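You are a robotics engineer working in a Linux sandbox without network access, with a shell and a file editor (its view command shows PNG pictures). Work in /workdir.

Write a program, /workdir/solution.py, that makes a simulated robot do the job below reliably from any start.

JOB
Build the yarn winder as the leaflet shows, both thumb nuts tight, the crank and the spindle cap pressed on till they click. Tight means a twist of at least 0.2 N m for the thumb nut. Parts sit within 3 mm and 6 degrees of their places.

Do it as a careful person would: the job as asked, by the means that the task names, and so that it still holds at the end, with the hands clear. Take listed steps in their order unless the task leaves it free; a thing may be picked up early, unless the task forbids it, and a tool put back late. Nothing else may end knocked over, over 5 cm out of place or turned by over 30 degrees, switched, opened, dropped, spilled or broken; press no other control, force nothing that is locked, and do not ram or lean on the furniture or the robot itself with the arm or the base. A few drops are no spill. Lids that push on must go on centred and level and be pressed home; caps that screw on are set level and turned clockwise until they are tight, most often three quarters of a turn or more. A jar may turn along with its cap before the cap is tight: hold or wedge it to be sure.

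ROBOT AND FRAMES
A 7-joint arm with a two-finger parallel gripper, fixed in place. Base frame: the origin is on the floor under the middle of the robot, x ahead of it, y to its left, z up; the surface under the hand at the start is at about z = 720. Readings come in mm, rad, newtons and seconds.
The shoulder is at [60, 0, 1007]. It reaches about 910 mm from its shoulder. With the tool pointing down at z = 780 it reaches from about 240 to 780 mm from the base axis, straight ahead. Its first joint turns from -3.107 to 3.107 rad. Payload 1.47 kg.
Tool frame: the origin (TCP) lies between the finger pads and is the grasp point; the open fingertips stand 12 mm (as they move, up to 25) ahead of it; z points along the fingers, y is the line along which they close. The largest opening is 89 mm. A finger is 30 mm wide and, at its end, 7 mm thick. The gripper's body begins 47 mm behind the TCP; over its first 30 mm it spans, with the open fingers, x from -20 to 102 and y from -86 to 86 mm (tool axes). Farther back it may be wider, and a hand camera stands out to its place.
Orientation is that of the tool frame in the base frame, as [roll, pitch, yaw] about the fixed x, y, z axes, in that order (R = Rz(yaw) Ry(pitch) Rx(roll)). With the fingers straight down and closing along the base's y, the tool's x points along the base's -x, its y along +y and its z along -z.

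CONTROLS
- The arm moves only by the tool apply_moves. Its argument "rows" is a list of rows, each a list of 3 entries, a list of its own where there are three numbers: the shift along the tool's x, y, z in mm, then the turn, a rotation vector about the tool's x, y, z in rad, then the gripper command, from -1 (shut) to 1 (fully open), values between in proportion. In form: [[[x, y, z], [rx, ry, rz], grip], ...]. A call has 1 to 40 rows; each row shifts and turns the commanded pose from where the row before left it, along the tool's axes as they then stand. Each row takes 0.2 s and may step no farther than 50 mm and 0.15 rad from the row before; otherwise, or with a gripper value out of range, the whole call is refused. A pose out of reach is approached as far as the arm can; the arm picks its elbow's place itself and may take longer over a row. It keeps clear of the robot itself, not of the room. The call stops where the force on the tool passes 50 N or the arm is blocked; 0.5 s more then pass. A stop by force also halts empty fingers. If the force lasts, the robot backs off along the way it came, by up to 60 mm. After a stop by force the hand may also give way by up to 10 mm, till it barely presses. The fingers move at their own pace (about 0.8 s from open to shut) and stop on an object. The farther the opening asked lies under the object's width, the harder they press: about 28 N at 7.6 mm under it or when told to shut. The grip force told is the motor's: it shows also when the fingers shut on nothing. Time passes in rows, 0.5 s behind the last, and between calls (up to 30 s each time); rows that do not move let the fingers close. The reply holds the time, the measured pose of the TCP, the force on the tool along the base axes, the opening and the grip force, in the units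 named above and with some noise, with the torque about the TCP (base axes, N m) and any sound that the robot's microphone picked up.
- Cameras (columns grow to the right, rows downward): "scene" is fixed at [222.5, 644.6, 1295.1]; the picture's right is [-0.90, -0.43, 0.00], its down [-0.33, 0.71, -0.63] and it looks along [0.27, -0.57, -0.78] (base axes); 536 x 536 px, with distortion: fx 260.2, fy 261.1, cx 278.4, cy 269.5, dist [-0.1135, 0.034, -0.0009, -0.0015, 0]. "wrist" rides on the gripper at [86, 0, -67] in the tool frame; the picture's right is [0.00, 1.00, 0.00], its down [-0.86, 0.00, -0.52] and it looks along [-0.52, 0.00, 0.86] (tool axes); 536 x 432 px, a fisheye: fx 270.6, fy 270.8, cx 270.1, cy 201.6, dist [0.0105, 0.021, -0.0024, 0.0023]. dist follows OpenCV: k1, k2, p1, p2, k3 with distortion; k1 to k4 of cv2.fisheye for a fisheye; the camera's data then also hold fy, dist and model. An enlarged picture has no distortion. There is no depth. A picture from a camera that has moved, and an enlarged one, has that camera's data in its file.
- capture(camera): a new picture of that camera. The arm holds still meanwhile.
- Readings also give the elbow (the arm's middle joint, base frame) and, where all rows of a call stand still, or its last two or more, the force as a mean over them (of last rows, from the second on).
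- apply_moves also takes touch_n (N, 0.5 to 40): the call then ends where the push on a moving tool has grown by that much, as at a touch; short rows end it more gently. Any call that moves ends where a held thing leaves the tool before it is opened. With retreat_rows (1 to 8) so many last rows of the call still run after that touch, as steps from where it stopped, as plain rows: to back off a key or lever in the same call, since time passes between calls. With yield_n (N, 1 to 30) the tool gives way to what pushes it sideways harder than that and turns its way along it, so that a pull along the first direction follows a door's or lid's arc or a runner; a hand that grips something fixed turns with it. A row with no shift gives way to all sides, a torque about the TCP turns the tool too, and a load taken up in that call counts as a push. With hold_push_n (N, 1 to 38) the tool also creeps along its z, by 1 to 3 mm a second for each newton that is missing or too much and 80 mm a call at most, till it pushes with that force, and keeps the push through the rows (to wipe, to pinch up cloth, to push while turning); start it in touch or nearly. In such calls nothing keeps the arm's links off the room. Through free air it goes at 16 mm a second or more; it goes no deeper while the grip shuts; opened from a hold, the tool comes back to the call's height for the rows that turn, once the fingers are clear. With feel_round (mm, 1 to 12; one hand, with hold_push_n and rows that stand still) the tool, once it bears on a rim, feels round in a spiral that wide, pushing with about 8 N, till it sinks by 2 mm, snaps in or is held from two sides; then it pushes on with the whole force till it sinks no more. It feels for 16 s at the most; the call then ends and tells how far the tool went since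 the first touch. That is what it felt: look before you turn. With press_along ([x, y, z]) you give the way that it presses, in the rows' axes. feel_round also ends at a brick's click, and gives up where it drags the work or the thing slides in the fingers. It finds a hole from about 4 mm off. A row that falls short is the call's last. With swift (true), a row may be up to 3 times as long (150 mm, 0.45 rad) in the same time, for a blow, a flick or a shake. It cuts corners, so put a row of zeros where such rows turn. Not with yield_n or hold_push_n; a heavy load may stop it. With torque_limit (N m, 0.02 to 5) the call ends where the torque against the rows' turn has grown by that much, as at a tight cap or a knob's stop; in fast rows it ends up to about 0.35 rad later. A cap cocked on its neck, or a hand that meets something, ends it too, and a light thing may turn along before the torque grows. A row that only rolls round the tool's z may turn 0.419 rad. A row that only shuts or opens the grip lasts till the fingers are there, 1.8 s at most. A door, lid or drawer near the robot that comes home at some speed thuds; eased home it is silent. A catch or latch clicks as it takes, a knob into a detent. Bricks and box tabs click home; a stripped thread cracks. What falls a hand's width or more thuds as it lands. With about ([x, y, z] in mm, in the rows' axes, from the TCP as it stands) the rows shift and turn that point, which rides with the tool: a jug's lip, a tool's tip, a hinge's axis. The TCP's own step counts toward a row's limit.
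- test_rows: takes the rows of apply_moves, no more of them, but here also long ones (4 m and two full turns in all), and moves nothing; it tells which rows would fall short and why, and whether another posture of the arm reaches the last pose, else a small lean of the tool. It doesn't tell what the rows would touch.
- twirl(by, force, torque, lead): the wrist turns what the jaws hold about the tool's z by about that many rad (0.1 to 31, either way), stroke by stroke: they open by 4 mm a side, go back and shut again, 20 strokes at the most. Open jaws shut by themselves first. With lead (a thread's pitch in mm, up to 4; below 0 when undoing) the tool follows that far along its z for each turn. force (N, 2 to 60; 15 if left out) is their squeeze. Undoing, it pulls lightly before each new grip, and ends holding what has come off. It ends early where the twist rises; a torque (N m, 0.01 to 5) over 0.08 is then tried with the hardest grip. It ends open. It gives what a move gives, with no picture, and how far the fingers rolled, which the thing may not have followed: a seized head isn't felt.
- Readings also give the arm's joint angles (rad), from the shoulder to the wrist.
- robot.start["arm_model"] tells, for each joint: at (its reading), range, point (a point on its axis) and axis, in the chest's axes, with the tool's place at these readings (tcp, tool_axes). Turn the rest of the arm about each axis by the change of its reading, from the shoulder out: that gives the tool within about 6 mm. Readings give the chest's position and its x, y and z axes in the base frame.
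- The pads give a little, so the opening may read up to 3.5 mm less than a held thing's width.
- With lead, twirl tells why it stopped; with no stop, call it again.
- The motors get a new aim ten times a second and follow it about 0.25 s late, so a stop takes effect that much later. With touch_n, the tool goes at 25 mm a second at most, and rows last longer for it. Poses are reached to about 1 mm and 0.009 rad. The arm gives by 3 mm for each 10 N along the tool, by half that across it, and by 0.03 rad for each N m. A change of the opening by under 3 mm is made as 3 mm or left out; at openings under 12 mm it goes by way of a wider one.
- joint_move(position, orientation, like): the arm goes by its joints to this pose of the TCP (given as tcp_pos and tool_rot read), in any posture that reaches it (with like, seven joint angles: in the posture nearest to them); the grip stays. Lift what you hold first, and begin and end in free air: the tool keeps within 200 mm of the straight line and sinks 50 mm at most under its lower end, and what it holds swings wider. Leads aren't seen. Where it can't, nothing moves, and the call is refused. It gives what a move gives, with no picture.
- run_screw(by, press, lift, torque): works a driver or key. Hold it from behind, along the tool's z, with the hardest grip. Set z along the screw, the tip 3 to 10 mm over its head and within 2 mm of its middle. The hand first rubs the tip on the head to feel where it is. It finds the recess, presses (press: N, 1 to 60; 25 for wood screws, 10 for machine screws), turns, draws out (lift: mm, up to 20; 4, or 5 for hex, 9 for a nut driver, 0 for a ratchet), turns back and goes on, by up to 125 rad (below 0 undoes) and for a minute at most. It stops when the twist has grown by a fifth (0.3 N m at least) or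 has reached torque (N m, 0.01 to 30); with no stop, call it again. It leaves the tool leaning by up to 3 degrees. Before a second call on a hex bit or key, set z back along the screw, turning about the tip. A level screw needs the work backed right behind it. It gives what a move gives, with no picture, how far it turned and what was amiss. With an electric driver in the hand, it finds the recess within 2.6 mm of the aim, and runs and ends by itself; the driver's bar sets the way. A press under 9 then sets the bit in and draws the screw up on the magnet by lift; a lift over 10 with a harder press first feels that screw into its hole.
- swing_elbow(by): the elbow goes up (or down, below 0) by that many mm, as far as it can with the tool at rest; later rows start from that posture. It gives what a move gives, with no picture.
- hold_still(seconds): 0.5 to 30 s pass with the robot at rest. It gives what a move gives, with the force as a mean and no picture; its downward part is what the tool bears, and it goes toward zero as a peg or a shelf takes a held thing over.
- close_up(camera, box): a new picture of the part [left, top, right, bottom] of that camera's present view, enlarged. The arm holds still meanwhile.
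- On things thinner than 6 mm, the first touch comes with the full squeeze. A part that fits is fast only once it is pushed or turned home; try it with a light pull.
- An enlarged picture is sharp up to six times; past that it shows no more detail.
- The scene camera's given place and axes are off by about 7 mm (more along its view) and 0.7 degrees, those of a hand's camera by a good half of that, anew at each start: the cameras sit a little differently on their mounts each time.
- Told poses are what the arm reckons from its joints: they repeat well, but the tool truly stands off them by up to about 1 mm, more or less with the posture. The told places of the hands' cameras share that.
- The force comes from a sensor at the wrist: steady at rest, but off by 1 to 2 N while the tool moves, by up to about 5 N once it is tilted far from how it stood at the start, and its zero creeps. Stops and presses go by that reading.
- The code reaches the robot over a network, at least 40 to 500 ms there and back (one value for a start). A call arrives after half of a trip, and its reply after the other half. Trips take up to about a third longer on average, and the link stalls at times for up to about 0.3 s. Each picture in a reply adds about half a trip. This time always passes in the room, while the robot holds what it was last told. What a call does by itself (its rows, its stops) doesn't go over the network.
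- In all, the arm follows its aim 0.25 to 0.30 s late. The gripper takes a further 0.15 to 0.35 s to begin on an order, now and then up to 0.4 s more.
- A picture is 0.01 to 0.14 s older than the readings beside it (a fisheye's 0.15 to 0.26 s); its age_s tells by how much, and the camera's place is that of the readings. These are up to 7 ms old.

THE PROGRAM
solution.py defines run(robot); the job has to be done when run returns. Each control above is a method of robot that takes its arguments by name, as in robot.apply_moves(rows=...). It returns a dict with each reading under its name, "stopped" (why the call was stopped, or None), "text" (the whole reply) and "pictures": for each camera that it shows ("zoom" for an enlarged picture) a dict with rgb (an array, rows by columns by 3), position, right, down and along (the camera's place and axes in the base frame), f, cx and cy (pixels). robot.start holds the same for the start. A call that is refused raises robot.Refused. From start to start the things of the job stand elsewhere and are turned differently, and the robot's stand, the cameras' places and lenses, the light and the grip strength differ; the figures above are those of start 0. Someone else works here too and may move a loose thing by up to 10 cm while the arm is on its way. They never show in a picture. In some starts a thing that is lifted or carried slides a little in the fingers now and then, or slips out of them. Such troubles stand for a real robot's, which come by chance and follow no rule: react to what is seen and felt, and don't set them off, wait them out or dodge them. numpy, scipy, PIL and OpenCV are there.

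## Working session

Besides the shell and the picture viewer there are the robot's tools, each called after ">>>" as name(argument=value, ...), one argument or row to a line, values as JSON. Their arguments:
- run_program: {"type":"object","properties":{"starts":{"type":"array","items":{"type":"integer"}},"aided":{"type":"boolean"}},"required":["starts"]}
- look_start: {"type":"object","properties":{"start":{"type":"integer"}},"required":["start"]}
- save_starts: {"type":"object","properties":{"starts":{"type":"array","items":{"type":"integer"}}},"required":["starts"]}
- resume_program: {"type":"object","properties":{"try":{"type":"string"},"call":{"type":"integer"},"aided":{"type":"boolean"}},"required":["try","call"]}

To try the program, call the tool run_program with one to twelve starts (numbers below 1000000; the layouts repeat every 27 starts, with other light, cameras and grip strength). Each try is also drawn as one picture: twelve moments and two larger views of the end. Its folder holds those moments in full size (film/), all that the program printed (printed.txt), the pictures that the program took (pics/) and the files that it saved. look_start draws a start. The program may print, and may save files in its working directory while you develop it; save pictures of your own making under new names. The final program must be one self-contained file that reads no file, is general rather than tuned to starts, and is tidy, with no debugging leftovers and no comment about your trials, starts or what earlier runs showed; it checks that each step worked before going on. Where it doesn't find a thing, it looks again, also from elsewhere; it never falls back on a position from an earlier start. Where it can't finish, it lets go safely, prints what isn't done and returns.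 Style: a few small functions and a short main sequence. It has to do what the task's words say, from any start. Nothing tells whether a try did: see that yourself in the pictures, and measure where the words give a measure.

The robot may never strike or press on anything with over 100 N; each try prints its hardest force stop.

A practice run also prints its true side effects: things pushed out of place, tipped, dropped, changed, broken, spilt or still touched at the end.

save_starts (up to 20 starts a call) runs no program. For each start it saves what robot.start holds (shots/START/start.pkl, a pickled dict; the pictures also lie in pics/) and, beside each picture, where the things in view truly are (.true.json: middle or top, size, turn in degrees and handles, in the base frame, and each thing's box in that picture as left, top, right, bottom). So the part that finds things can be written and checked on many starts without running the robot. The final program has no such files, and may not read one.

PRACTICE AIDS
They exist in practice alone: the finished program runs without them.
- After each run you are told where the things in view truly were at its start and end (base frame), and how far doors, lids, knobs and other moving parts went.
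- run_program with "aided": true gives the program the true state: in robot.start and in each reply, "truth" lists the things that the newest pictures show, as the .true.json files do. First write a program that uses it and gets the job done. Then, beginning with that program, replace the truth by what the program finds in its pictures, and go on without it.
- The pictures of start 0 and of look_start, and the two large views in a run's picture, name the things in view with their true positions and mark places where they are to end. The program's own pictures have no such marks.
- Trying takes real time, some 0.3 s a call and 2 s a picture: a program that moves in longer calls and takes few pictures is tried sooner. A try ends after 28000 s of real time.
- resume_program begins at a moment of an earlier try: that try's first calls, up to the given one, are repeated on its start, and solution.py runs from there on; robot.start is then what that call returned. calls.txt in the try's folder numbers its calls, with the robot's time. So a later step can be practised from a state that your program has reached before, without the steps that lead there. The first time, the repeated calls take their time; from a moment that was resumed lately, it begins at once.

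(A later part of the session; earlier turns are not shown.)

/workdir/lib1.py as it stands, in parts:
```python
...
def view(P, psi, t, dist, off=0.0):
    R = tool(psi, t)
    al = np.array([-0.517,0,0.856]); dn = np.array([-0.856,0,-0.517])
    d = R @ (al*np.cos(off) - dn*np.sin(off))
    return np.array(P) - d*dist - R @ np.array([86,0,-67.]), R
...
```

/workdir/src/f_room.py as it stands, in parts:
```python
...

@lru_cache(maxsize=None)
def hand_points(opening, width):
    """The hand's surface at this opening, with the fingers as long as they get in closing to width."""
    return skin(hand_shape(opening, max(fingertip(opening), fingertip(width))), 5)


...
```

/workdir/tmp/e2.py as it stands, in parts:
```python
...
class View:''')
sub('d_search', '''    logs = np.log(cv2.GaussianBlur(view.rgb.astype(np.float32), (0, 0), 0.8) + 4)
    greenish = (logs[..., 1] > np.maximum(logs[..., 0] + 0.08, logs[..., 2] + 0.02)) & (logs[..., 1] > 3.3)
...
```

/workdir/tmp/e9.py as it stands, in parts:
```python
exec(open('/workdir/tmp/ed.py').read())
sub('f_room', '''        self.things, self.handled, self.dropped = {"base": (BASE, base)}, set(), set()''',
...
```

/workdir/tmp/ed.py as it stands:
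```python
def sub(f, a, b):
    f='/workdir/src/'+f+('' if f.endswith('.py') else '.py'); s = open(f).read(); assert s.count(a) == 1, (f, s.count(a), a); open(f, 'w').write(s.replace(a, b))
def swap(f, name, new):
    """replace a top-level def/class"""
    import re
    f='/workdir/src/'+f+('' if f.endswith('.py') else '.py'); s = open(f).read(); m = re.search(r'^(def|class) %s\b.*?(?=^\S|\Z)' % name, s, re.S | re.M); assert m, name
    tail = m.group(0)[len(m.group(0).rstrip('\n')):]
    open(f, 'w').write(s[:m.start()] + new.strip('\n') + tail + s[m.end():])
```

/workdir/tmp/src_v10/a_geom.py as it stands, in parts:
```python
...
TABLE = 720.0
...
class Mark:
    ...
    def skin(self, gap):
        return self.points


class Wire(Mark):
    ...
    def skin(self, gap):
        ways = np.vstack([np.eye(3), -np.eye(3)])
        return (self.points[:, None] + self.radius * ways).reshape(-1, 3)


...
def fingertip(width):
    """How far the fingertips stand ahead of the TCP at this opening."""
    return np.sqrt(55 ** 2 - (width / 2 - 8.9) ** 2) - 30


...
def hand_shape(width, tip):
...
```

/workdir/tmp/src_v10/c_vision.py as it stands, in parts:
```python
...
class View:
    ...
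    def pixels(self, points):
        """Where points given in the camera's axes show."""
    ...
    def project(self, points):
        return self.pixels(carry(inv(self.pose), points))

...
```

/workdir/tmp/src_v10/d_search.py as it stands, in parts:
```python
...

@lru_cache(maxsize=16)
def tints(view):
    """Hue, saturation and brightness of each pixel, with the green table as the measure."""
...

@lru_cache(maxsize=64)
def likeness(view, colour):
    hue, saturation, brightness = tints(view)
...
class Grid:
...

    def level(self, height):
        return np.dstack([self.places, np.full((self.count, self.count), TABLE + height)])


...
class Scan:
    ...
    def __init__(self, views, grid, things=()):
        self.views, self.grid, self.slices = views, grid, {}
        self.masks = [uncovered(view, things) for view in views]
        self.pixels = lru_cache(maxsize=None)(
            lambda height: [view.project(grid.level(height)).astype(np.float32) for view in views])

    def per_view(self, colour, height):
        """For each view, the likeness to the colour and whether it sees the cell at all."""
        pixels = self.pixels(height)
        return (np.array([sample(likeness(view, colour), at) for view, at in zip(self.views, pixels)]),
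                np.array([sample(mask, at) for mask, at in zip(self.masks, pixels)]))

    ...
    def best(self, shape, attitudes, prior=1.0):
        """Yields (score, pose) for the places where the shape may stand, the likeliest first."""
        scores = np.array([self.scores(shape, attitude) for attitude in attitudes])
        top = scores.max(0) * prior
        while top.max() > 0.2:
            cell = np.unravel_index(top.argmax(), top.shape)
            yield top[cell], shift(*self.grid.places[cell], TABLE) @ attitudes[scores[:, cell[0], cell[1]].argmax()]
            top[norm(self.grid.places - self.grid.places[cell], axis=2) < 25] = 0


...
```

```bash
cd /workdir && python3 - <<'EOF'
exec(open('/workdir/tmp/ed.py').read())
sub('d_search','@lru_cache(maxsize=16)\ndef tints','@lru_cache(maxsize=4)\ndef tints')
sub('d_search','@lru_cache(maxsize=64)\ndef likeness','@lru_cache(maxsize=12)\ndef likeness')
sub('d_search','''    def level(self, height):
        return np.dstack([self.places, np.full((self.count, self.count), TABLE + height)])
''','''    def pixels(self, view, height):
        """Where the cells show at this height; every fourth one is projected and the rest filled in."""
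        coarse = view.project(np.insert(self.places[::4, ::4], 2, TABLE + height, axis=2)).astype(np.float32)
        return cv2.warpAffine(coarse, 4 * np.eye(2, 3), (self.count, self.count), borderMode=cv2.BORDER_REPLICATE)
''')
sub('d_search','''        self.pixels = lru_cache(maxsize=None)(
            lambda height: [view.project(grid.level(height)).astype(np.float32) for view in views])
''','')
sub('d_search','pixels = self.pixels(height)','pixels = [self.grid.pixels(view, height) for view in self.views]')
sub('d_search','''        scores = np.array([self.scores(shape, attitude) for attitude in attitudes])
        top = scores.max(0) * prior
''','''        top, which = -np.inf, 0
        for k, attitude in enumerate(attitudes):
            scores = self.scores(shape, attitude)
            top, which = np.maximum(scores, top), np.where(scores > top, k, which)
        top = top * prior
''')
sub('d_search','attitudes[scores[:, cell[0], cell[1]].argmax()]','attitudes[which[cell]]')
sub('a_geom','@lru_cache(maxsize=None)\ndef skin','@lru_cache(maxsize=256)\ndef skin')
sub('f_room','@lru_cache(maxsize=None)\ndef hand_points','@lru_cache(maxsize=32)\ndef hand_points')
sub('f_room','return skin(hand_shape(opening, max(fingertip(opening), fingertip(width))), 5)','return np.vstack([piece.skin(5) for piece in hand_shape(opening, max(fingertip(opening), fingertip(width)))])')
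EOF
grep -n "\.level(" src/*.py; awk 'length>120' src/*.py; python3 tmp/t71.py 036_start1001; python3 tmp/t71.py 036_start1011
```

```text
import ['VmPeak: 473616', 'VmHWM: 83488', 'VmRSS: 83488'] 0.4
0.7566118 [441.38 425.76 717.39]
find_base ['VmPeak: 642756', 'VmHWM: 125884', 'VmRSS: 115812'] 1.5
0.6731519561524035
calibrate ['VmPeak: 647000', 'VmHWM: 190156', 'VmRSS: 154712'] 5.2
stock ['VmPeak: 694100', 'VmHWM: 238600', 'VmRSS: 238600'] 12.2
{'base': [442.0, 428.0], 'tall yarn guide': [506.0, 166.0], 'block': [484.0, 146.0], 'short yarn guide': [462.0, 126.0], 'red gear': [246.0, 534.0], 'blue gear': [368.0, 648.0], 'cone platter': [376.0, 346.0], 'winding cone': [656.0, 302.0], 'gear bridge': [228.0, 340.0], 'rest': [228.0, 340.0], 'winder crank': [500.0, 236.0], 'left thumb nut': [512.0, 510.0], 'right thumb nut': [162.0, 574.0], 'spindle gear': [660.0, 154.0], 'spindle cap': [606.0, 260.0]}
import ['VmPeak: 473620', 'VmHWM: 83672', 'VmRSS: 83672'] 0.5
0.7263172 [513.13 425.7  722.72]
find_base ['VmPeak: 642444', 'VmHWM: 125372', 'VmRSS: 108444'] 1.6
0.7091882421965479
calibrate ['VmPeak: 648368', 'VmHWM: 191684', 'VmRSS: 155280'] 5.3
stock ['VmPeak: 694108', 'VmHWM: 238692', 'VmRSS: 238692'] 12.0
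{'base': [511.0, 428.0], 'tall yarn guide': [625.0, 203.0], 'block': [601.0, 186.0], 'short yarn guide': [577.0, 168.0], 'red gear': [287.0, 520.0], 'blue gear': [341.0, 670.0], 'cone platter': [673.0, 114.0], 'winding cone': [843.0, 342.0], 'gear bridge': [361.0, 292.0], 'rest': [361.0, 292.0], 'winder crank': [409.0, 312.0], 'left thumb nut': [607.0, 496.0], 'right thumb nut': [505.0, 232.0], 'spindle gear': [753.0, 320.0], 'spindle cap': [227.0, 360.0]}
```

```bash
cd /workdir; grep -h -B1 -A14 "AT winder crank inf \[ *-\(49\|50\|51\)" runs/03*/log.txt runs/02[5-9]*/log.txt | grep -E "AT|PLAN|GAP" | cut -c1-150 | head -20; for r in runs/03[045]*; do grep -H "HELD winder" $r/log.txt | tail -1; done | cut -c1-140
```

```text
runs/030_start100/log.txt:HELD winder crank [-0.12 -0.01 -0.52 -0.16  4.96 -0.11]
runs/030_start102/log.txt:HELD winder crank [-0.1  -0.74 -0.09 -0.    0.9   8.79]
runs/030_start104/log.txt:HELD winder crank [-0.1   0.21  0.35 -0.55  2.92 -7.11]
runs/030_start105/log.txt:HELD winder crank [ 0.14 -0.37 -0.29 -1.22  3.34  1.53]
runs/030_start106/log.txt:HELD winder crank [-0.18 -0.44 -0.87 -0.7   8.24 -4.04]
runs/030_start107/log.txt:HELD winder crank [-0.63  0.05 -0.44 -2.14  5.59  8.27]
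runs/034_start101/log.txt:HELD winder crank [ -0.09   0.47  -0.21  -0.74 -30.24  11.27]
runs/034_start103/log.txt:HELD winder crank [-0.36 -0.38 -0.78 -1.53 -0.21 10.95]
runs/034_start107/log.txt:HELD winder crank [ 0.06 -0.09 -0.12 -0.47  0.94  1.78]
runs/034_start108/log.txt:HELD winder crank [-0.04  0.19  0.45 -0.31  1.44 -6.8 ]
runs/034_start204/log.txt:HELD winder crank [ 0.14 -0.02  0.3  -0.12  8.83 -1.43]
runs/034_start220/log.txt:HELD winder crank [-0.15 -0.16 -0.22 -0.54  0.64  5.3 ]
runs/034_start229/log.txt:HELD winder crank [-0.06  0.14  0.06  0.5  -5.57  2.35]
runs/034_start230/log.txt:HELD winder crank [ -0.11  -0.11   0.29  -0.93 -11.64   6.23]
runs/034_start243/log.txt:HELD winder crank [-0.49 -0.49 -0.94 -1.43  1.18  1.67]
runs/034_start249/log.txt:HELD winder crank [-0.02 -0.32 -0.23 -1.07  0.88 -0.96]
runs/035_start101/log.txt:HELD winder crank [0.05 0.18 0.18 0.36 1.84 6.62]
runs/035_start205/log.txt:HELD winder crank [ 0.02  0.23  0.2  -0.59 -1.97  2.5 ]
runs/035_start206/log.txt:HELD winder crank [-0.21  0.2   0.12 -0.75  4.14 -0.14]
runs/035_start207/log.txt:HELD winder crank [-0.19 -0.35 -0.11 -1.31 -0.29  5.37]
runs/035_start208/log.txt:HELD winder crank [-0.2  -0.15 -0.61 -2.95 -0.63  7.91]
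runs/035_start209/log.txt:HELD winder crank [-0.27 -0.44 -0.45  1.08 -1.65 -1.55]
```

View /workdir/runs/036_start1008/film.png

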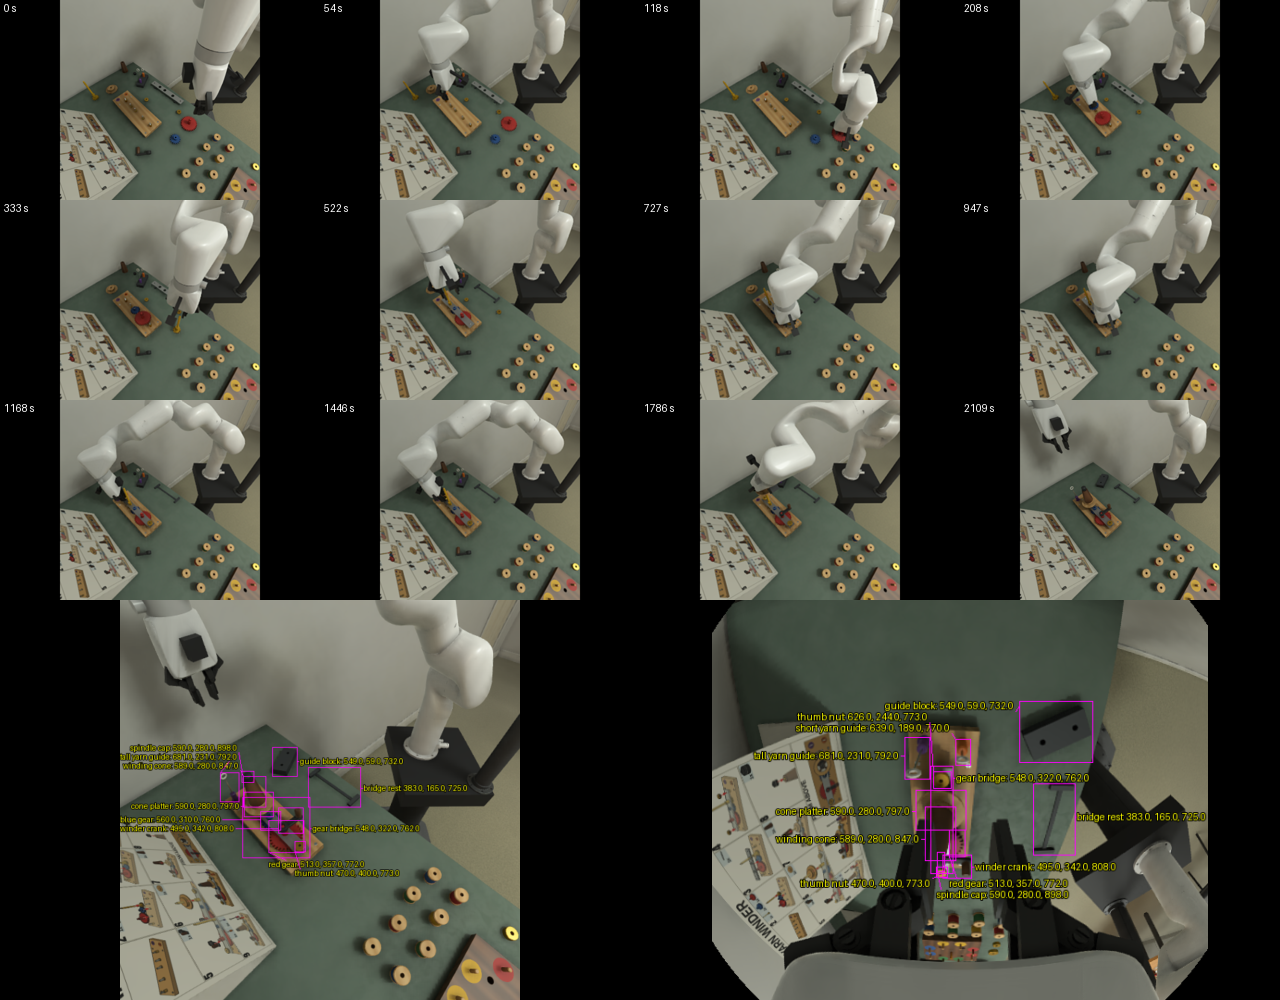

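```bash
cd /workdir && grep -H -E "AT winder crank inf \[ *-(4[89]|5[01])\.[0-9]* +-?[0-2]\.[0-9]* +6[6-9]" runs/*/log.txt | head; echo; grep -H -E "AT (tall|short) yarn guide inf \[ *15[6-9]\.[0-9]* +-?(29|30)\.[0-9]* +[4-7]\." runs/*/log.txt | head
```

```text
runs/029_start11/log.txt:AT tall yarn guide inf [157.89  30.56   6.82] tilt 0
runs/029_start5/log.txt:AT tall yarn guide inf [158.06  30.2    5.39] tilt 0
runs/035_start101/log.txt:AT tall yarn guide inf [158.04  29.7    5.19] tilt 0
runs/035_start205/log.txt:AT tall yarn guide inf [157.95  29.8    5.47] tilt 0
runs/035_start207/log.txt:AT tall yarn guide inf [157.81  30.02   5.29] tilt 0
runs/035_start208/log.txt:AT tall yarn guide inf [157.73  30.39   6.11] tilt 0
```

>>> run_program(
  starts=[1001,1011,1008,1012,1013,1014,1015,1016],
)

```text
start 1001: the program ran to its end; ended at 1724 s after 846 calls; force stops 0; side effects: none; picture: runs/037_start1001/film.png
truly, at the start (base frame, mm): red gear middle [245.0, 536.0, 747.0], turned 30.0 degrees; blue gear middle [368.0, 646.0, 735.0], turned -115.0 degrees; spindle gear middle [661.0, 151.0, 796.0], turned 168.0 degrees; gear bridge middle [228.0, 343.0, 734.0], turned -41.0 degrees; cone platter middle [377.0, 351.0, 729.0], turned -1.0 degrees; winding cone middle [656.0, 299.0, 761.0], turned -36.0 degrees; tall yarn guide middle [505.0, 167.0, 794.0], turned 41.0 degrees; short yarn guide middle [460.0, 127.0, 772.0], turned 41.0 degrees; thumb nut middle [165.0, 576.0, 727.0], turned -135.0 degrees; thumb nut middle [512.0, 510.0, 727.0], turned 99.0 degrees; winder crank middle [468.0, 241.0, 730.0], turned -169.0 degrees; spindle cap middle [604.0, 259.0, 729.0], turned 31.0 degrees; guide block middle [482.0, 147.0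, 732.0], turned -49.0 degrees
truly, at the end (base frame, mm): red gear middle [406.0, 464.0, 772.0], turned 20.0 degrees; blue gear middle [453.0, 416.0, 760.0], turned -49.0 degrees; spindle gear middle [483.0, 386.0, 821.0], turned -162.0 degrees; gear bridge middle [441.0, 428.0, 762.0], turned -45.0 degrees; cone platter middle [483.0, 386.0, 797.0], turned -148.0 degrees; winding cone middle [484.0, 386.0, 847.0], turned -18.0 degrees; tall yarn guide middle [575.0, 338.0, 792.0], turned 135.0 degrees; short yarn guide middle [532.0, 295.0, 770.0], turned 136.0 degrees; thumb nut middle [364.0, 506.0, 773.0], turned 117.0 degrees; winder crank middle [390.0, 447.0, 808.0], turned -45.0 degrees; spindle cap middle [483.0, 386.0, 898.0], turned 51.0 degrees; bridge rest middle [228.0, 343.0, 725.0], turned -41.0 degrees; leaflet middle [677.0, 595.0, 853.0], turned -39.0 degrees; yellow braiding bobbin middle [203.0, 723.0, 738.0], turned -45.0 degrees; green braiding bobbin middle [97.0, 617.0, 738.0], turned -45.0 degrees; red braiding bobbin middle [141.0, 679.0, 738.0], turned -45.0 degrees
left thumb nut: tight at 0.35 N m
right thumb nut: tight at 0.31 N m
The yarn winder is built.

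start 1011: the program ran to its end; ended at 1596 s after 827 calls; force stops 0; side effects: none; picture: runs/037_start1011/film.png
truly, at the start (base frame, mm): red gear middle [287.0, 521.0, 747.0], turned 129.0 degrees; blue gear middle [342.0, 669.0, 735.0], turned -20.0 degrees; spindle gear middle [755.0, 320.0, 796.0], turned -179.0 degrees; gear bridge middle [364.0, 293.0, 734.0], turned -45.0 degrees; cone platter middle [675.0, 114.0, 729.0], turned 140.0 degrees; winding cone middle [851.0, 343.0, 761.0], turned -163.0 degrees; tall yarn guide middle [625.0, 204.0, 794.0], turned 37.0 degrees; short yarn guide middle [578.0, 168.0, 772.0], turned 37.0 degrees; thumb nut middle [608.0, 495.0, 727.0], turned -15.0 degrees; thumb nut middle [508.0, 232.0, 727.0], turned 64.0 degrees; winder crank middle [412.0, 344.0, 730.0], turned 110.0 degrees; spindle cap middle [229.0, 360.0, 729.0], turned 106.0 degrees; bridge rest middle [364.0, 293.0, 725.0], turned -45.0 degrees; guide block middle [602.0, 186.0, 732.0], turned -53.0 degrees
truly, at the end (base frame, mm): red gear middle [477.0, 463.0, 772.0], turned 161.0 degrees; blue gear middle [525.0, 416.0, 760.0], turned -41.0 degrees; gear bridge middle [513.0, 428.0, 762.0], turned -45.0 degrees; cone platter middle [554.0, 385.0, 797.0], turned -20.0 degrees; winding cone middle [555.0, 386.0, 847.0], turned -97.0 degrees; tall yarn guide middle [645.0, 337.0, 792.0], turned 134.0 degrees; short yarn guide middle [603.0, 295.0, 770.0], turned 135.0 degrees; thumb nut middle [435.0, 506.0, 773.0], turned 6.0 degrees; thumb nut middle [590.0, 350.0, 773.0], turned 116.0 degrees; winder crank middle [461.0, 447.0, 808.0], turned -45.0 degrees; spindle cap middle [554.0, 386.0, 898.0], turned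 78.0 degrees; leaflet middle [684.0, 627.0, 853.0], turned -40.0 degrees; bridge rest middle [364.0, 293.0, 725.0], turned -45.0 degrees; guide block middle [600.0, 185.0, 732.0], turned -53.0 degrees
left thumb nut: tight at 0.30 N m
right thumb nut: tight at 0.30 N m
The yarn winder is built.

start 1008: the program ran to its end; ended at 1934 s after 1092 calls; force stops 0; side effects: none; picture: runs/037_start1008/film.png
truly, at the start (base frame, mm): red gear middle [267.0, 380.0, 747.0], turned 141.0 degrees; blue gear middle [345.0, 463.0, 735.0], turned 54.0 degrees; spindle gear middle [844.0, 202.0, 796.0], turned -35.0 degrees; gear bridge middle [383.0, 165.0, 734.0], turned -43.0 degrees; cone platter middle [755.0, 128.0, 729.0], turned -90.0 degrees; winding cone middle [701.0, -59.0, 761.0], turned -4.0 degrees; tall yarn guide middle [557.0, 89.0, 794.0], turned 76.0 degrees; short yarn guide middle [543.0, 30.0, 772.0], turned 76.0 degrees; thumb nut middle [315.0, 310.0, 727.0], turned 104.0 degrees; thumb nut middle [508.0, 222.0, 727.0], turned 127.0 degrees; winder crank middle [497.0, 519.0, 730.0], turned -10.0 degrees; spindle cap middle [617.0, -21.0, 729.0], turned 151.0 degrees; green braiding bobbin middle [203.0, 511.0, 738.0], turned -45.0 degrees; red braiding bobbin middle [247.0, 573.0, 738.0], turned -45.0 degrees; blue braiding bobbin middle [141.0, 467.0, 738.0], turned -45.0 degrees; yellow braiding bobbin middle [309.0, 617.0, 738.0], turned -45.0 degrees
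truly, at the end (base frame, mm): red gear middle [512.0, 358.0, 772.0], turned 118.0 degrees; blue gear middle [559.0, 310.0, 760.0], turned 4.0 degrees; gear bridge middle [548.0, 323.0, 762.0], turned -45.0 degrees; cone platter middle [590.0, 280.0, 797.0], turned 63.0 degrees; winding cone middle [590.0, 280.0, 847.0], turned -59.0 degrees; tall yarn guide middle [681.0, 232.0, 792.0], turned 135.0 degrees; short yarn guide middle [638.0, 189.0, 770.0], turned 135.0 degrees; thumb nut middle [470.0, 400.0, 773.0], turned 79.0 degrees; thumb nut middle [626.0, 244.0, 773.0], turned -172.0 degrees; winder crank middle [497.0, 341.0, 808.0], turned -42.0 degrees; spindle cap middle [590.0, 280.0, 898.0], turned -152.0 degrees; bridge rest middle [383.0, 165.0, 725.0], turned -43.0 degrees; leaflet middle [730.0, 536.0, 853.0], turned -45.0 degrees; guide block middle [549.0, 59.0, 732.0], turned -14.0 degrees
left thumb nut: tight at 0.29 N m
right thumb nut: tight at 0.26 N m
The yarn winder is built.

start 1012: the program ran to its end; ended at 2460 s after 1278 calls; force stops 0; side effects: none; picture: runs/037_start1012/film.png
truly, at the start (base frame, mm): red gear middle [365.0, 326.0, 747.0], turned 44.0 degrees; blue gear middle [494.0, 429.0, 735.0], turned 87.0 degrees; spindle gear middle [854.0, 140.0, 796.0], turned -129.0 degrees; gear bridge middle [446.0, 110.0, 734.0], turned -49.0 degrees; cone platter middle [632.0, 53.0, 729.0], turned -51.0 degrees; winding cone middle [801.0, 224.0, 761.0], turned -176.0 degrees; tall yarn guide middle [670.0, -46.0, 794.0], turned 45.0 degrees; short yarn guide middle [627.0, -89.0, 772.0], turned 45.0 degrees; thumb nut middle [618.0, 447.0, 727.0], turned 45.0 degrees; thumb nut middle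 [641.0, 367.0, 727.0], turned 110.0 degrees; winder crank middle [479.0, 255.0, 730.0], turned 110.0 degrees; spindle cap middle [805.0, 63.0, 729.0], turned 4.0 degrees; bridge rest middle [446.0, 110.0, 725.0], turned -49.0 degrees; guide block middle [649.0, -67.0, 732.0], turned -45.0 degrees
truly, at the end (base frame, mm): red gear middle [548.0, 322.0, 772.0], turned 84.0 degrees; blue gear middle [595.0, 275.0, 760.0], turned -87.0 degrees; gear bridge middle [583.0, 286.0, 762.0], turned -45.0 degrees; cone platter middle [625.0, 244.0, 797.0], turned 95.0 degrees; winding cone middle [625.0, 244.0, 847.0], turned -168.0 degrees; tall yarn guide middle [716.0, 196.0, 792.0], turned 134.0 degrees; short yarn guide middle [674.0, 154.0, 770.0], turned 135.0 degrees; thumb nut middle [505.0, 364.0, 773.0], turned 154.0 degrees; thumb nut middle [661.0, 209.0, 773.0], turned 64.0 degrees; winder crank middle [531.0, 306.0, 808.0], turned -45.0 degrees; spindle cap middle [625.0, 244.0, 898.0], turned 25.0 degrees; bridge rest middle [446.0, 111.0, 725.0], turned -49.0 degrees; leaflet middle [800.0, 460.0, 853.0], turned -44.0 degrees
left thumb nut: it has moved
left thumb nut: it has moved
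left thumb nut: tight at 0.31 N m
right thumb nut: tight at 0.27 N m
The yarn winder is built.

start 1013: the program ran to its end; ended at 1721 s after 977 calls; force stops 0; side effects: none; picture: runs/037_start1013/film.png
truly, at the start (base frame, mm): red gear middle [287.0, 367.0, 747.0], turned -55.0 degrees; blue gear middle [376.0, 524.0, 735.0], turned 37.0 degrees; spindle gear middle [796.0, 119.0, 796.0], turned 66.0 degrees; gear bridge middle [434.0, 217.0, 734.0], turned -43.0 degrees; cone platter middle [582.0, 96.0, 729.0], turned 39.0 degrees; winding cone middle [883.0, 202.0, 761.0], turned -111.0 degrees; tall yarn guide middle [716.0, -30.0, 794.0], turned 64.0 degrees; short yarn guide middle [690.0, -84.0, 772.0], turned 64.0 degrees; thumb nut middle [656.0, 352.0, 727.0], turned -71.0 degrees; thumb nut middle [437.0, 450.0, 727.0], turned -91.0 degrees; winder crank middle [493.0, 258.0, 730.0], turned -72.0 degrees; spindle cap middle [612.0, -43.0, 729.0], turned -112.0 degrees; bridge rest middle [434.0, 217.0, 725.0], turned -43.0 degrees; guide block middle [703.0, -57.0, 732.0], turned -26.0 degrees
truly, at the end (base frame, mm): red gear middle [548.0, 322.0, 772.0], turned -84.0 degrees; blue gear middle [595.0, 275.0, 760.0], turned 28.0 degrees; gear bridge middle [583.0, 287.0, 762.0], turned -45.0 degrees; cone platter middle [625.0, 244.0, 797.0], turned 35.0 degrees; winding cone middle [625.0, 244.0, 847.0], turned -29.0 degrees; tall yarn guide middle [716.0, 196.0, 792.0], turned 134.0 degrees; short yarn guide middle [674.0, 154.0, 770.0], turned -45.0 degrees; thumb nut middle [505.0, 364.0, 773.0], turned -56.0 degrees; thumb nut middle [661.0, 209.0, 773.0], turned -59.0 degrees; winder crank middle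 [531.0, 306.0, 808.0], turned -45.0 degrees; spindle cap middle [625.0, 244.0, 898.0], turned -123.0 degrees; bridge rest middle [434.0, 217.0, 725.0], turned -43.0 degrees; leaflet middle [727.0, 530.0, 853.0], turned -55.0 degrees
left thumb nut: tight at 0.30 N m
right thumb nut: tight at 0.28 N m
The yarn winder is built.

start 1014: the program ran to its end; ended at 1771 s after 1007 calls; force stops 0; side effects: none; picture: runs/037_start1014/film.png
truly, at the start (base frame, mm): red gear middle [314.0, 315.0, 747.0], turned 38.0 degrees; blue gear middle [547.0, 470.0, 735.0], turned 54.0 degrees; spindle gear middle [611.0, -12.0, 796.0], turned -118.0 degrees; gear bridge middle [505.0, 207.0, 734.0], turned -47.0 degrees; cone platter middle [809.0, 208.0, 729.0], turned 77.0 degrees; winding cone middle [650.0, 376.0, 761.0], turned 37.0 degrees; tall yarn guide middle [725.0, 78.0, 794.0], turned 36.0 degrees; short yarn guide middle [677.0, 42.0, 772.0], turned 36.0 degrees; thumb nut middle [516.0, 89.0, 727.0], turned 161.0 degrees; thumb nut middle [240.0, 430.0, 727.0], turned 122.0 degrees; winder crank middle [664.0, 220.0, 730.0], turned -145.0 degrees; spindle cap middle [713.0, 346.0, 729.0], turned -6.0 degrees; green braiding bobbin middle [167.0, 547.0, 738.0], turned -45.0 degrees; red braiding bobbin middle [212.0, 608.0, 738.0], turned -45.0 degrees; blue braiding bobbin middle [106.0, 502.0, 738.0], turned -45.0 degrees; yellow braiding bobbin middle [273.0, 653.0, 738.0], turned -45.0 degrees
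truly, at the end (base frame, mm): red gear middle [477.0, 393.0, 772.0], turned 33.0 degrees; blue gear middle [524.0, 345.0, 760.0], turned -5.0 degrees; spindle gear middle [555.0, 316.0, 821.0], turned -63.0 degrees; gear bridge middle [512.0, 357.0, 762.0], turned -45.0 degrees; cone platter middle [555.0, 316.0, 797.0], turned 86.0 degrees; winding cone middle [555.0, 315.0, 847.0], turned 49.0 degrees; tall yarn guide middle [646.0, 267.0, 792.0], turned -45.0 degrees; short yarn guide middle [603.0, 225.0, 770.0], turned -43.0 degrees; thumb nut middle [590.0, 280.0, 773.0], turned -139.0 degrees; thumb nut middle [435.0, 435.0, 773.0], turned 82.0 degrees; winder crank middle [462.0, 376.0, 808.0], turned -42.0 degrees; spindle cap middle [555.0, 316.0, 898.0], turned 34.0 degrees; leaflet middle [704.0, 555.0, 853.0], turned -43.0 degrees; bridge rest middle [505.0, 207.0, 725.0], turned -47.0 degrees; yellow braiding bobbin middle [273.0, 653.0, 738.0], turned -45.0 degrees; red braiding bobbin middle [212.0, 608.0, 738.0], turned -45.0 degrees
red gear: it slipped from the fingers
left thumb nut: tight at 0.28 N m
right thumb nut: tight at 0.29 N m
The yarn winder is built.

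start 1015: the program ran to its end; ended at 1827 s after 983 calls; force stops 0; side effects: none; picture: runs/037_start1015/film.png
truly, at the start (base frame, mm): red gear middle [217.0, 394.0, 747.0], turned 73.0 degrees; blue gear middle [313.0, 490.0, 735.0], turned -49.0 degrees; spindle gear middle [709.0, 106.0, 796.0], turned 170.0 degrees; gear bridge middle [467.0, 221.0, 734.0], turned -53.0 degrees; cone platter middle [753.0, 223.0, 729.0], turned -110.0 degrees; winding cone middle [659.0, 178.0, 761.0], turned -55.0 degrees; tall yarn guide middle [655.0, 13.0, 794.0], turned 11.0 degrees; short yarn guide middle [596.0, 2.0, 772.0], turned 11.0 degrees; thumb nut middle [554.0, 440.0, 727.0], turned -61.0 degrees; thumb nut middle [460.0, 581.0, 727.0], turned -26.0 degrees; winder crank middle [339.0, 350.0, 730.0], turned 111.0 degrees; spindle cap middle [340.0, 210.0, 729.0], turned -46.0 degrees; bridge rest middle [467.0, 221.0, 725.0], turned -53.0 degrees; guide block middle [625.0, 8.0, 732.0], turned -79.0 degrees
truly, at the end (base frame, mm): red gear middle [477.0, 393.0, 772.0], turned 45.0 degrees; blue gear middle [525.0, 346.0, 760.0], turned -65.0 degrees; spindle gear middle [555.0, 316.0, 821.0], turned -170.0 degrees; gear bridge middle [513.0, 358.0, 762.0], turned -45.0 degrees; cone platter middle [555.0, 316.0, 797.0], turned -81.0 degrees; winding cone middle [555.0, 315.0, 847.0], turned 117.0 degrees; tall yarn guide middle [646.0, 267.0, 792.0], turned 137.0 degrees; short yarn guide middle [603.0, 224.0, 770.0], turned 135.0 degrees; thumb nut middle [435.0, 435.0, 773.0], turned -82.0 degrees; winder crank middle [461.0, 376.0, 808.0], turned -45.0 degrees; spindle cap middle [555.0, 316.0, 898.0], turned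 -52.0 degrees; bridge rest middle [467.0, 221.0, 725.0], turned -53.0 degrees; leaflet middle [704.0, 550.0, 853.0], turned -42.0 degrees; yellow braiding bobbin middle [273.0, 653.0, 738.0], turned -45.0 degrees; red braiding bobbin middle [212.0, 608.0, 738.0], turned -45.0 degrees; green braiding bobbin middle [167.0, 547.0, 738.0], turned -45.0 degrees
left thumb nut: tight at 0.30 N m
right thumb nut: tight at 0.30 N m
winding cone: it slipped from the fingers
tall yarn guide: it slipped from the fingers
The yarn winder is built.

start 1016: the program ran to its end; ended at 1652 s after 907 calls; force stops 0; side effects: none; picture: runs/037_start1016/film.png
truly, at the start (base frame, mm): red gear middle [185.0, 543.0, 747.0], turned 139.0 degrees; blue gear middle [237.0, 627.0, 735.0], turned 125.0 degrees; spindle gear middle [698.0, 335.0, 796.0], turned 1.0 degrees; gear bridge middle [334.0, 328.0, 734.0], turned -51.0 degrees; cone platter middle [539.0, 247.0, 729.0], turned 48.0 degrees; winding cone middle [817.0, 354.0, 761.0], turned 19.0 degrees; tall yarn guide middle [586.0, 141.0, 794.0], turned 67.0 degrees; short yarn guide middle [563.0, 86.0, 772.0], turned 67.0 degrees; thumb nut middle [419.0, 383.0, 727.0], turned -22.0 degrees; thumb nut middle [491.0, 186.0, 727.0], turned -40.0 degrees; winder crank middle [538.0, 538.0, 730.0], turned 88.0 degrees; spindle cap middle [744.0, 235.0, 729.0], turned -19.0 degrees; bridge rest middle [334.0, 328.0, 725.0], turned -51.0 degrees; guide block middle [575.0, 113.0, 732.0], turned -23.0 degrees
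truly, at the end (base frame, mm): red gear middle [441.0, 499.0, 772.0], turned 110.0 degrees; blue gear middle [489.0, 452.0, 760.0], turned 116.0 degrees; gear bridge middle [477.0, 464.0, 762.0], turned -45.0 degrees; cone platter middle [519.0, 421.0, 797.0], turned -156.0 degrees; winding cone middle [519.0, 421.0, 847.0], turned -18.0 degrees; tall yarn guide middle [610.0, 373.0, 792.0], turned 135.0 degrees; short yarn guide middle [568.0, 331.0, 770.0], turned 134.0 degrees; thumb nut middle [399.0, 541.0, 773.0], turned -39.0 degrees; thumb nut middle [555.0, 386.0, 773.0], turned 7.0 degrees; winder crank middle [425.0, 482.0, 808.0], turned -45.0 degrees; spindle cap middle [519.0, 421.0, 898.0], turned -2.0 degrees; bridge rest middle [335.0, 328.0, 725.0], turned -51.0 degrees; leaflet middle [626.0, 704.0, 853.0], turned -36.0 degrees
left thumb nut: tight at 0.32 N m
right thumb nut: tight at 0.30 N m
tall yarn guide: it slipped from the fingers
The yarn winder is built.
```

```bash
cd /workdir; sort -k2 -n tmp/mem.log | tail -1; sort -k3 -n tmp/mem.log | head -1; pkill -f mem.sh; for r in runs/037_*; do echo $r; grep -E "^AT (winder crank|tall|short).* skew|SKEW" $r/log.txt | grep -v " inf " | awk '{if ($1=="AT") {for(i=1;i<=NF;i++) if($i=="skew") printf "%s:%s ", $2, $(i+1)} else printf "| %s ", $0} END {print ""}'; done; grep -E "PLAN|AT |still_there|PEAK" runs/037_start1012/log.txt | grep -E "nut|PEAK" | cut -c1-170 | head -50
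```

```text
runs/037_start1001
winder:-1.4 winder:-1.4 tall:-0.1 short:0.5 tall:0.0 | SKEWING 6 winder:-7.4 winder:-0.3 | SKEWED winder:5.6 winder:0.0 
runs/037_start1008
winder:-6.9 winder:-0.0 tall:-0.0 short:-0.2 tall:-0.1 | SKEWING 60 winder:-60.4 winder:-31.9 winder:-3.9 winder:-0.2 | SKEWED winder:60.0 winder:31.0 winder:3.0 
runs/037_start1011
winder:0.6 tall:-1.2 short:-0.3 tall:-1.8 | SKEWING -25 winder:25.5 winder:-0.0 | SKEWED winder:-25.0 winder:-0.1 
runs/037_start1012
winder:-1.1 winder:-1.2 tall:-1.2 short:-0.5 tall:-1.4 | SKEWING -70 winder:69.3 winder:40.2 winder:11.5 winder:0.1 | SKEWED winder:-69.6 winder:-41.4 winder:-13.5 winder:-0.2 
runs/037_start1013
winder:1.5 winder:1.3 tall:-1.3 short:-0.6 tall:-1.3 | SKEWING -25 winder:26.3 winder:0.1 | SKEWED winder:-24.8 winder:0.1 
runs/037_start1014
winder:2.4 winder:2.5 tall:0.3 short:1.8 tall:0.2 | SKEWING 60 winder:-57.7 winder:-28.7 winder:-0.6 | SKEWED winder:59.4 winder:31.1 winder:2.7 
runs/037_start1015
winder:0.2 winder:0.3 tall:1.7 short:-0.2 tall:1.9 | SKEWING -7 winder:7.3 winder:-0.0 | SKEWED winder:-6.9 winder:0.4 
runs/037_start1016
winder:0.1 tall:0.4 short:-0.8 tall:0.5 | SKEWING -25 winder:25.0 winder:0.2 | SKEWED winder:-24.8 winder:0.4 
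AT left thumb nut inf skew 0.0 [-88.81 137.8   -1.05] tilt 0
PLAN left thumb nut ('8.0', 26, '(617.2 439.8 746.3 h-105.0 l0.0)', '(511.5 369.1 793.4 h45.0 l0.0)')
  fit37 still_there left thumb nut [-0.3   0.99 -0.31 -0.   -0.   -0.  ] sup 0.88 [618.7  447.56 720.  ]
  fit38 still_there left thumb nut [ 0.13  1.12  9.79  0.   -0.   -0.  ] sup 0.71 [618.83 448.68 720.01]
AT left thumb nut inf skew 0.0 [-126.86   33.58   35.85] tilt 178
PLAN left thumb nut None
PLAN left thumb nut None
PLAN left thumb nut None
PLAN left thumb nut None
PLAN left thumb nut None
PLAN left thumb nut None
PLAN left thumb nut None
PLAN left thumb nut None
PLAN left thumb nut None
PLAN left thumb nut None
PLAN left thumb nut None
PLAN left thumb nut None
PLAN left thumb nut None
PLAN left thumb nut None
PLAN left thumb nut None
PLAN left thumb nut None
PLAN left thumb nut None
PLAN left thumb nut None
PLAN left thumb nut None
PLAN left thumb nut None
PLAN left thumb nut None
PLAN left thumb nut None
PLAN left thumb nut None
PLAN left thumb nut None
PLAN left thumb nut None
PLAN left thumb nut ('36.3', 26, '(517.9 400.3 773.8 h-90.0 l-28.6)', '(351.4 336.5 748.9 h-30.0 l60.0)')
  fit45 still_there left thumb nut [-0.32  1.32 -1.95 -0.    0.   -0.  ] sup 0.82 [518.05 401.15 756.9 ]
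  fit46 still_there left thumb nut [-0.83 -0.12 -0.15  0.    0.   -0.  ] sup 0.41 [517.22 401.02 756.9 ]
AT left thumb nut inf skew 0.0 [-126.95   33.65   35.94] tilt 178
PLAN left thumb nut None
PLAN left thumb nut None
PLAN left thumb nut None
PLAN left thumb nut None
PLAN left thumb nut None
PLAN left thumb nut None
PLAN left thumb nut None
PLAN left thumb nut None
PLAN left thumb nut None
PLAN left thumb nut None
PLAN left thumb nut None
PLAN left thumb nut None
PLAN left thumb nut None
PLAN left thumb nut None
PLAN left thumb nut None
PLAN left thumb nut Nonesort: cannot read: tmp/mem.log: No such file or directory
sort: cannot read: tmp/mem.log: No such file or directory
```

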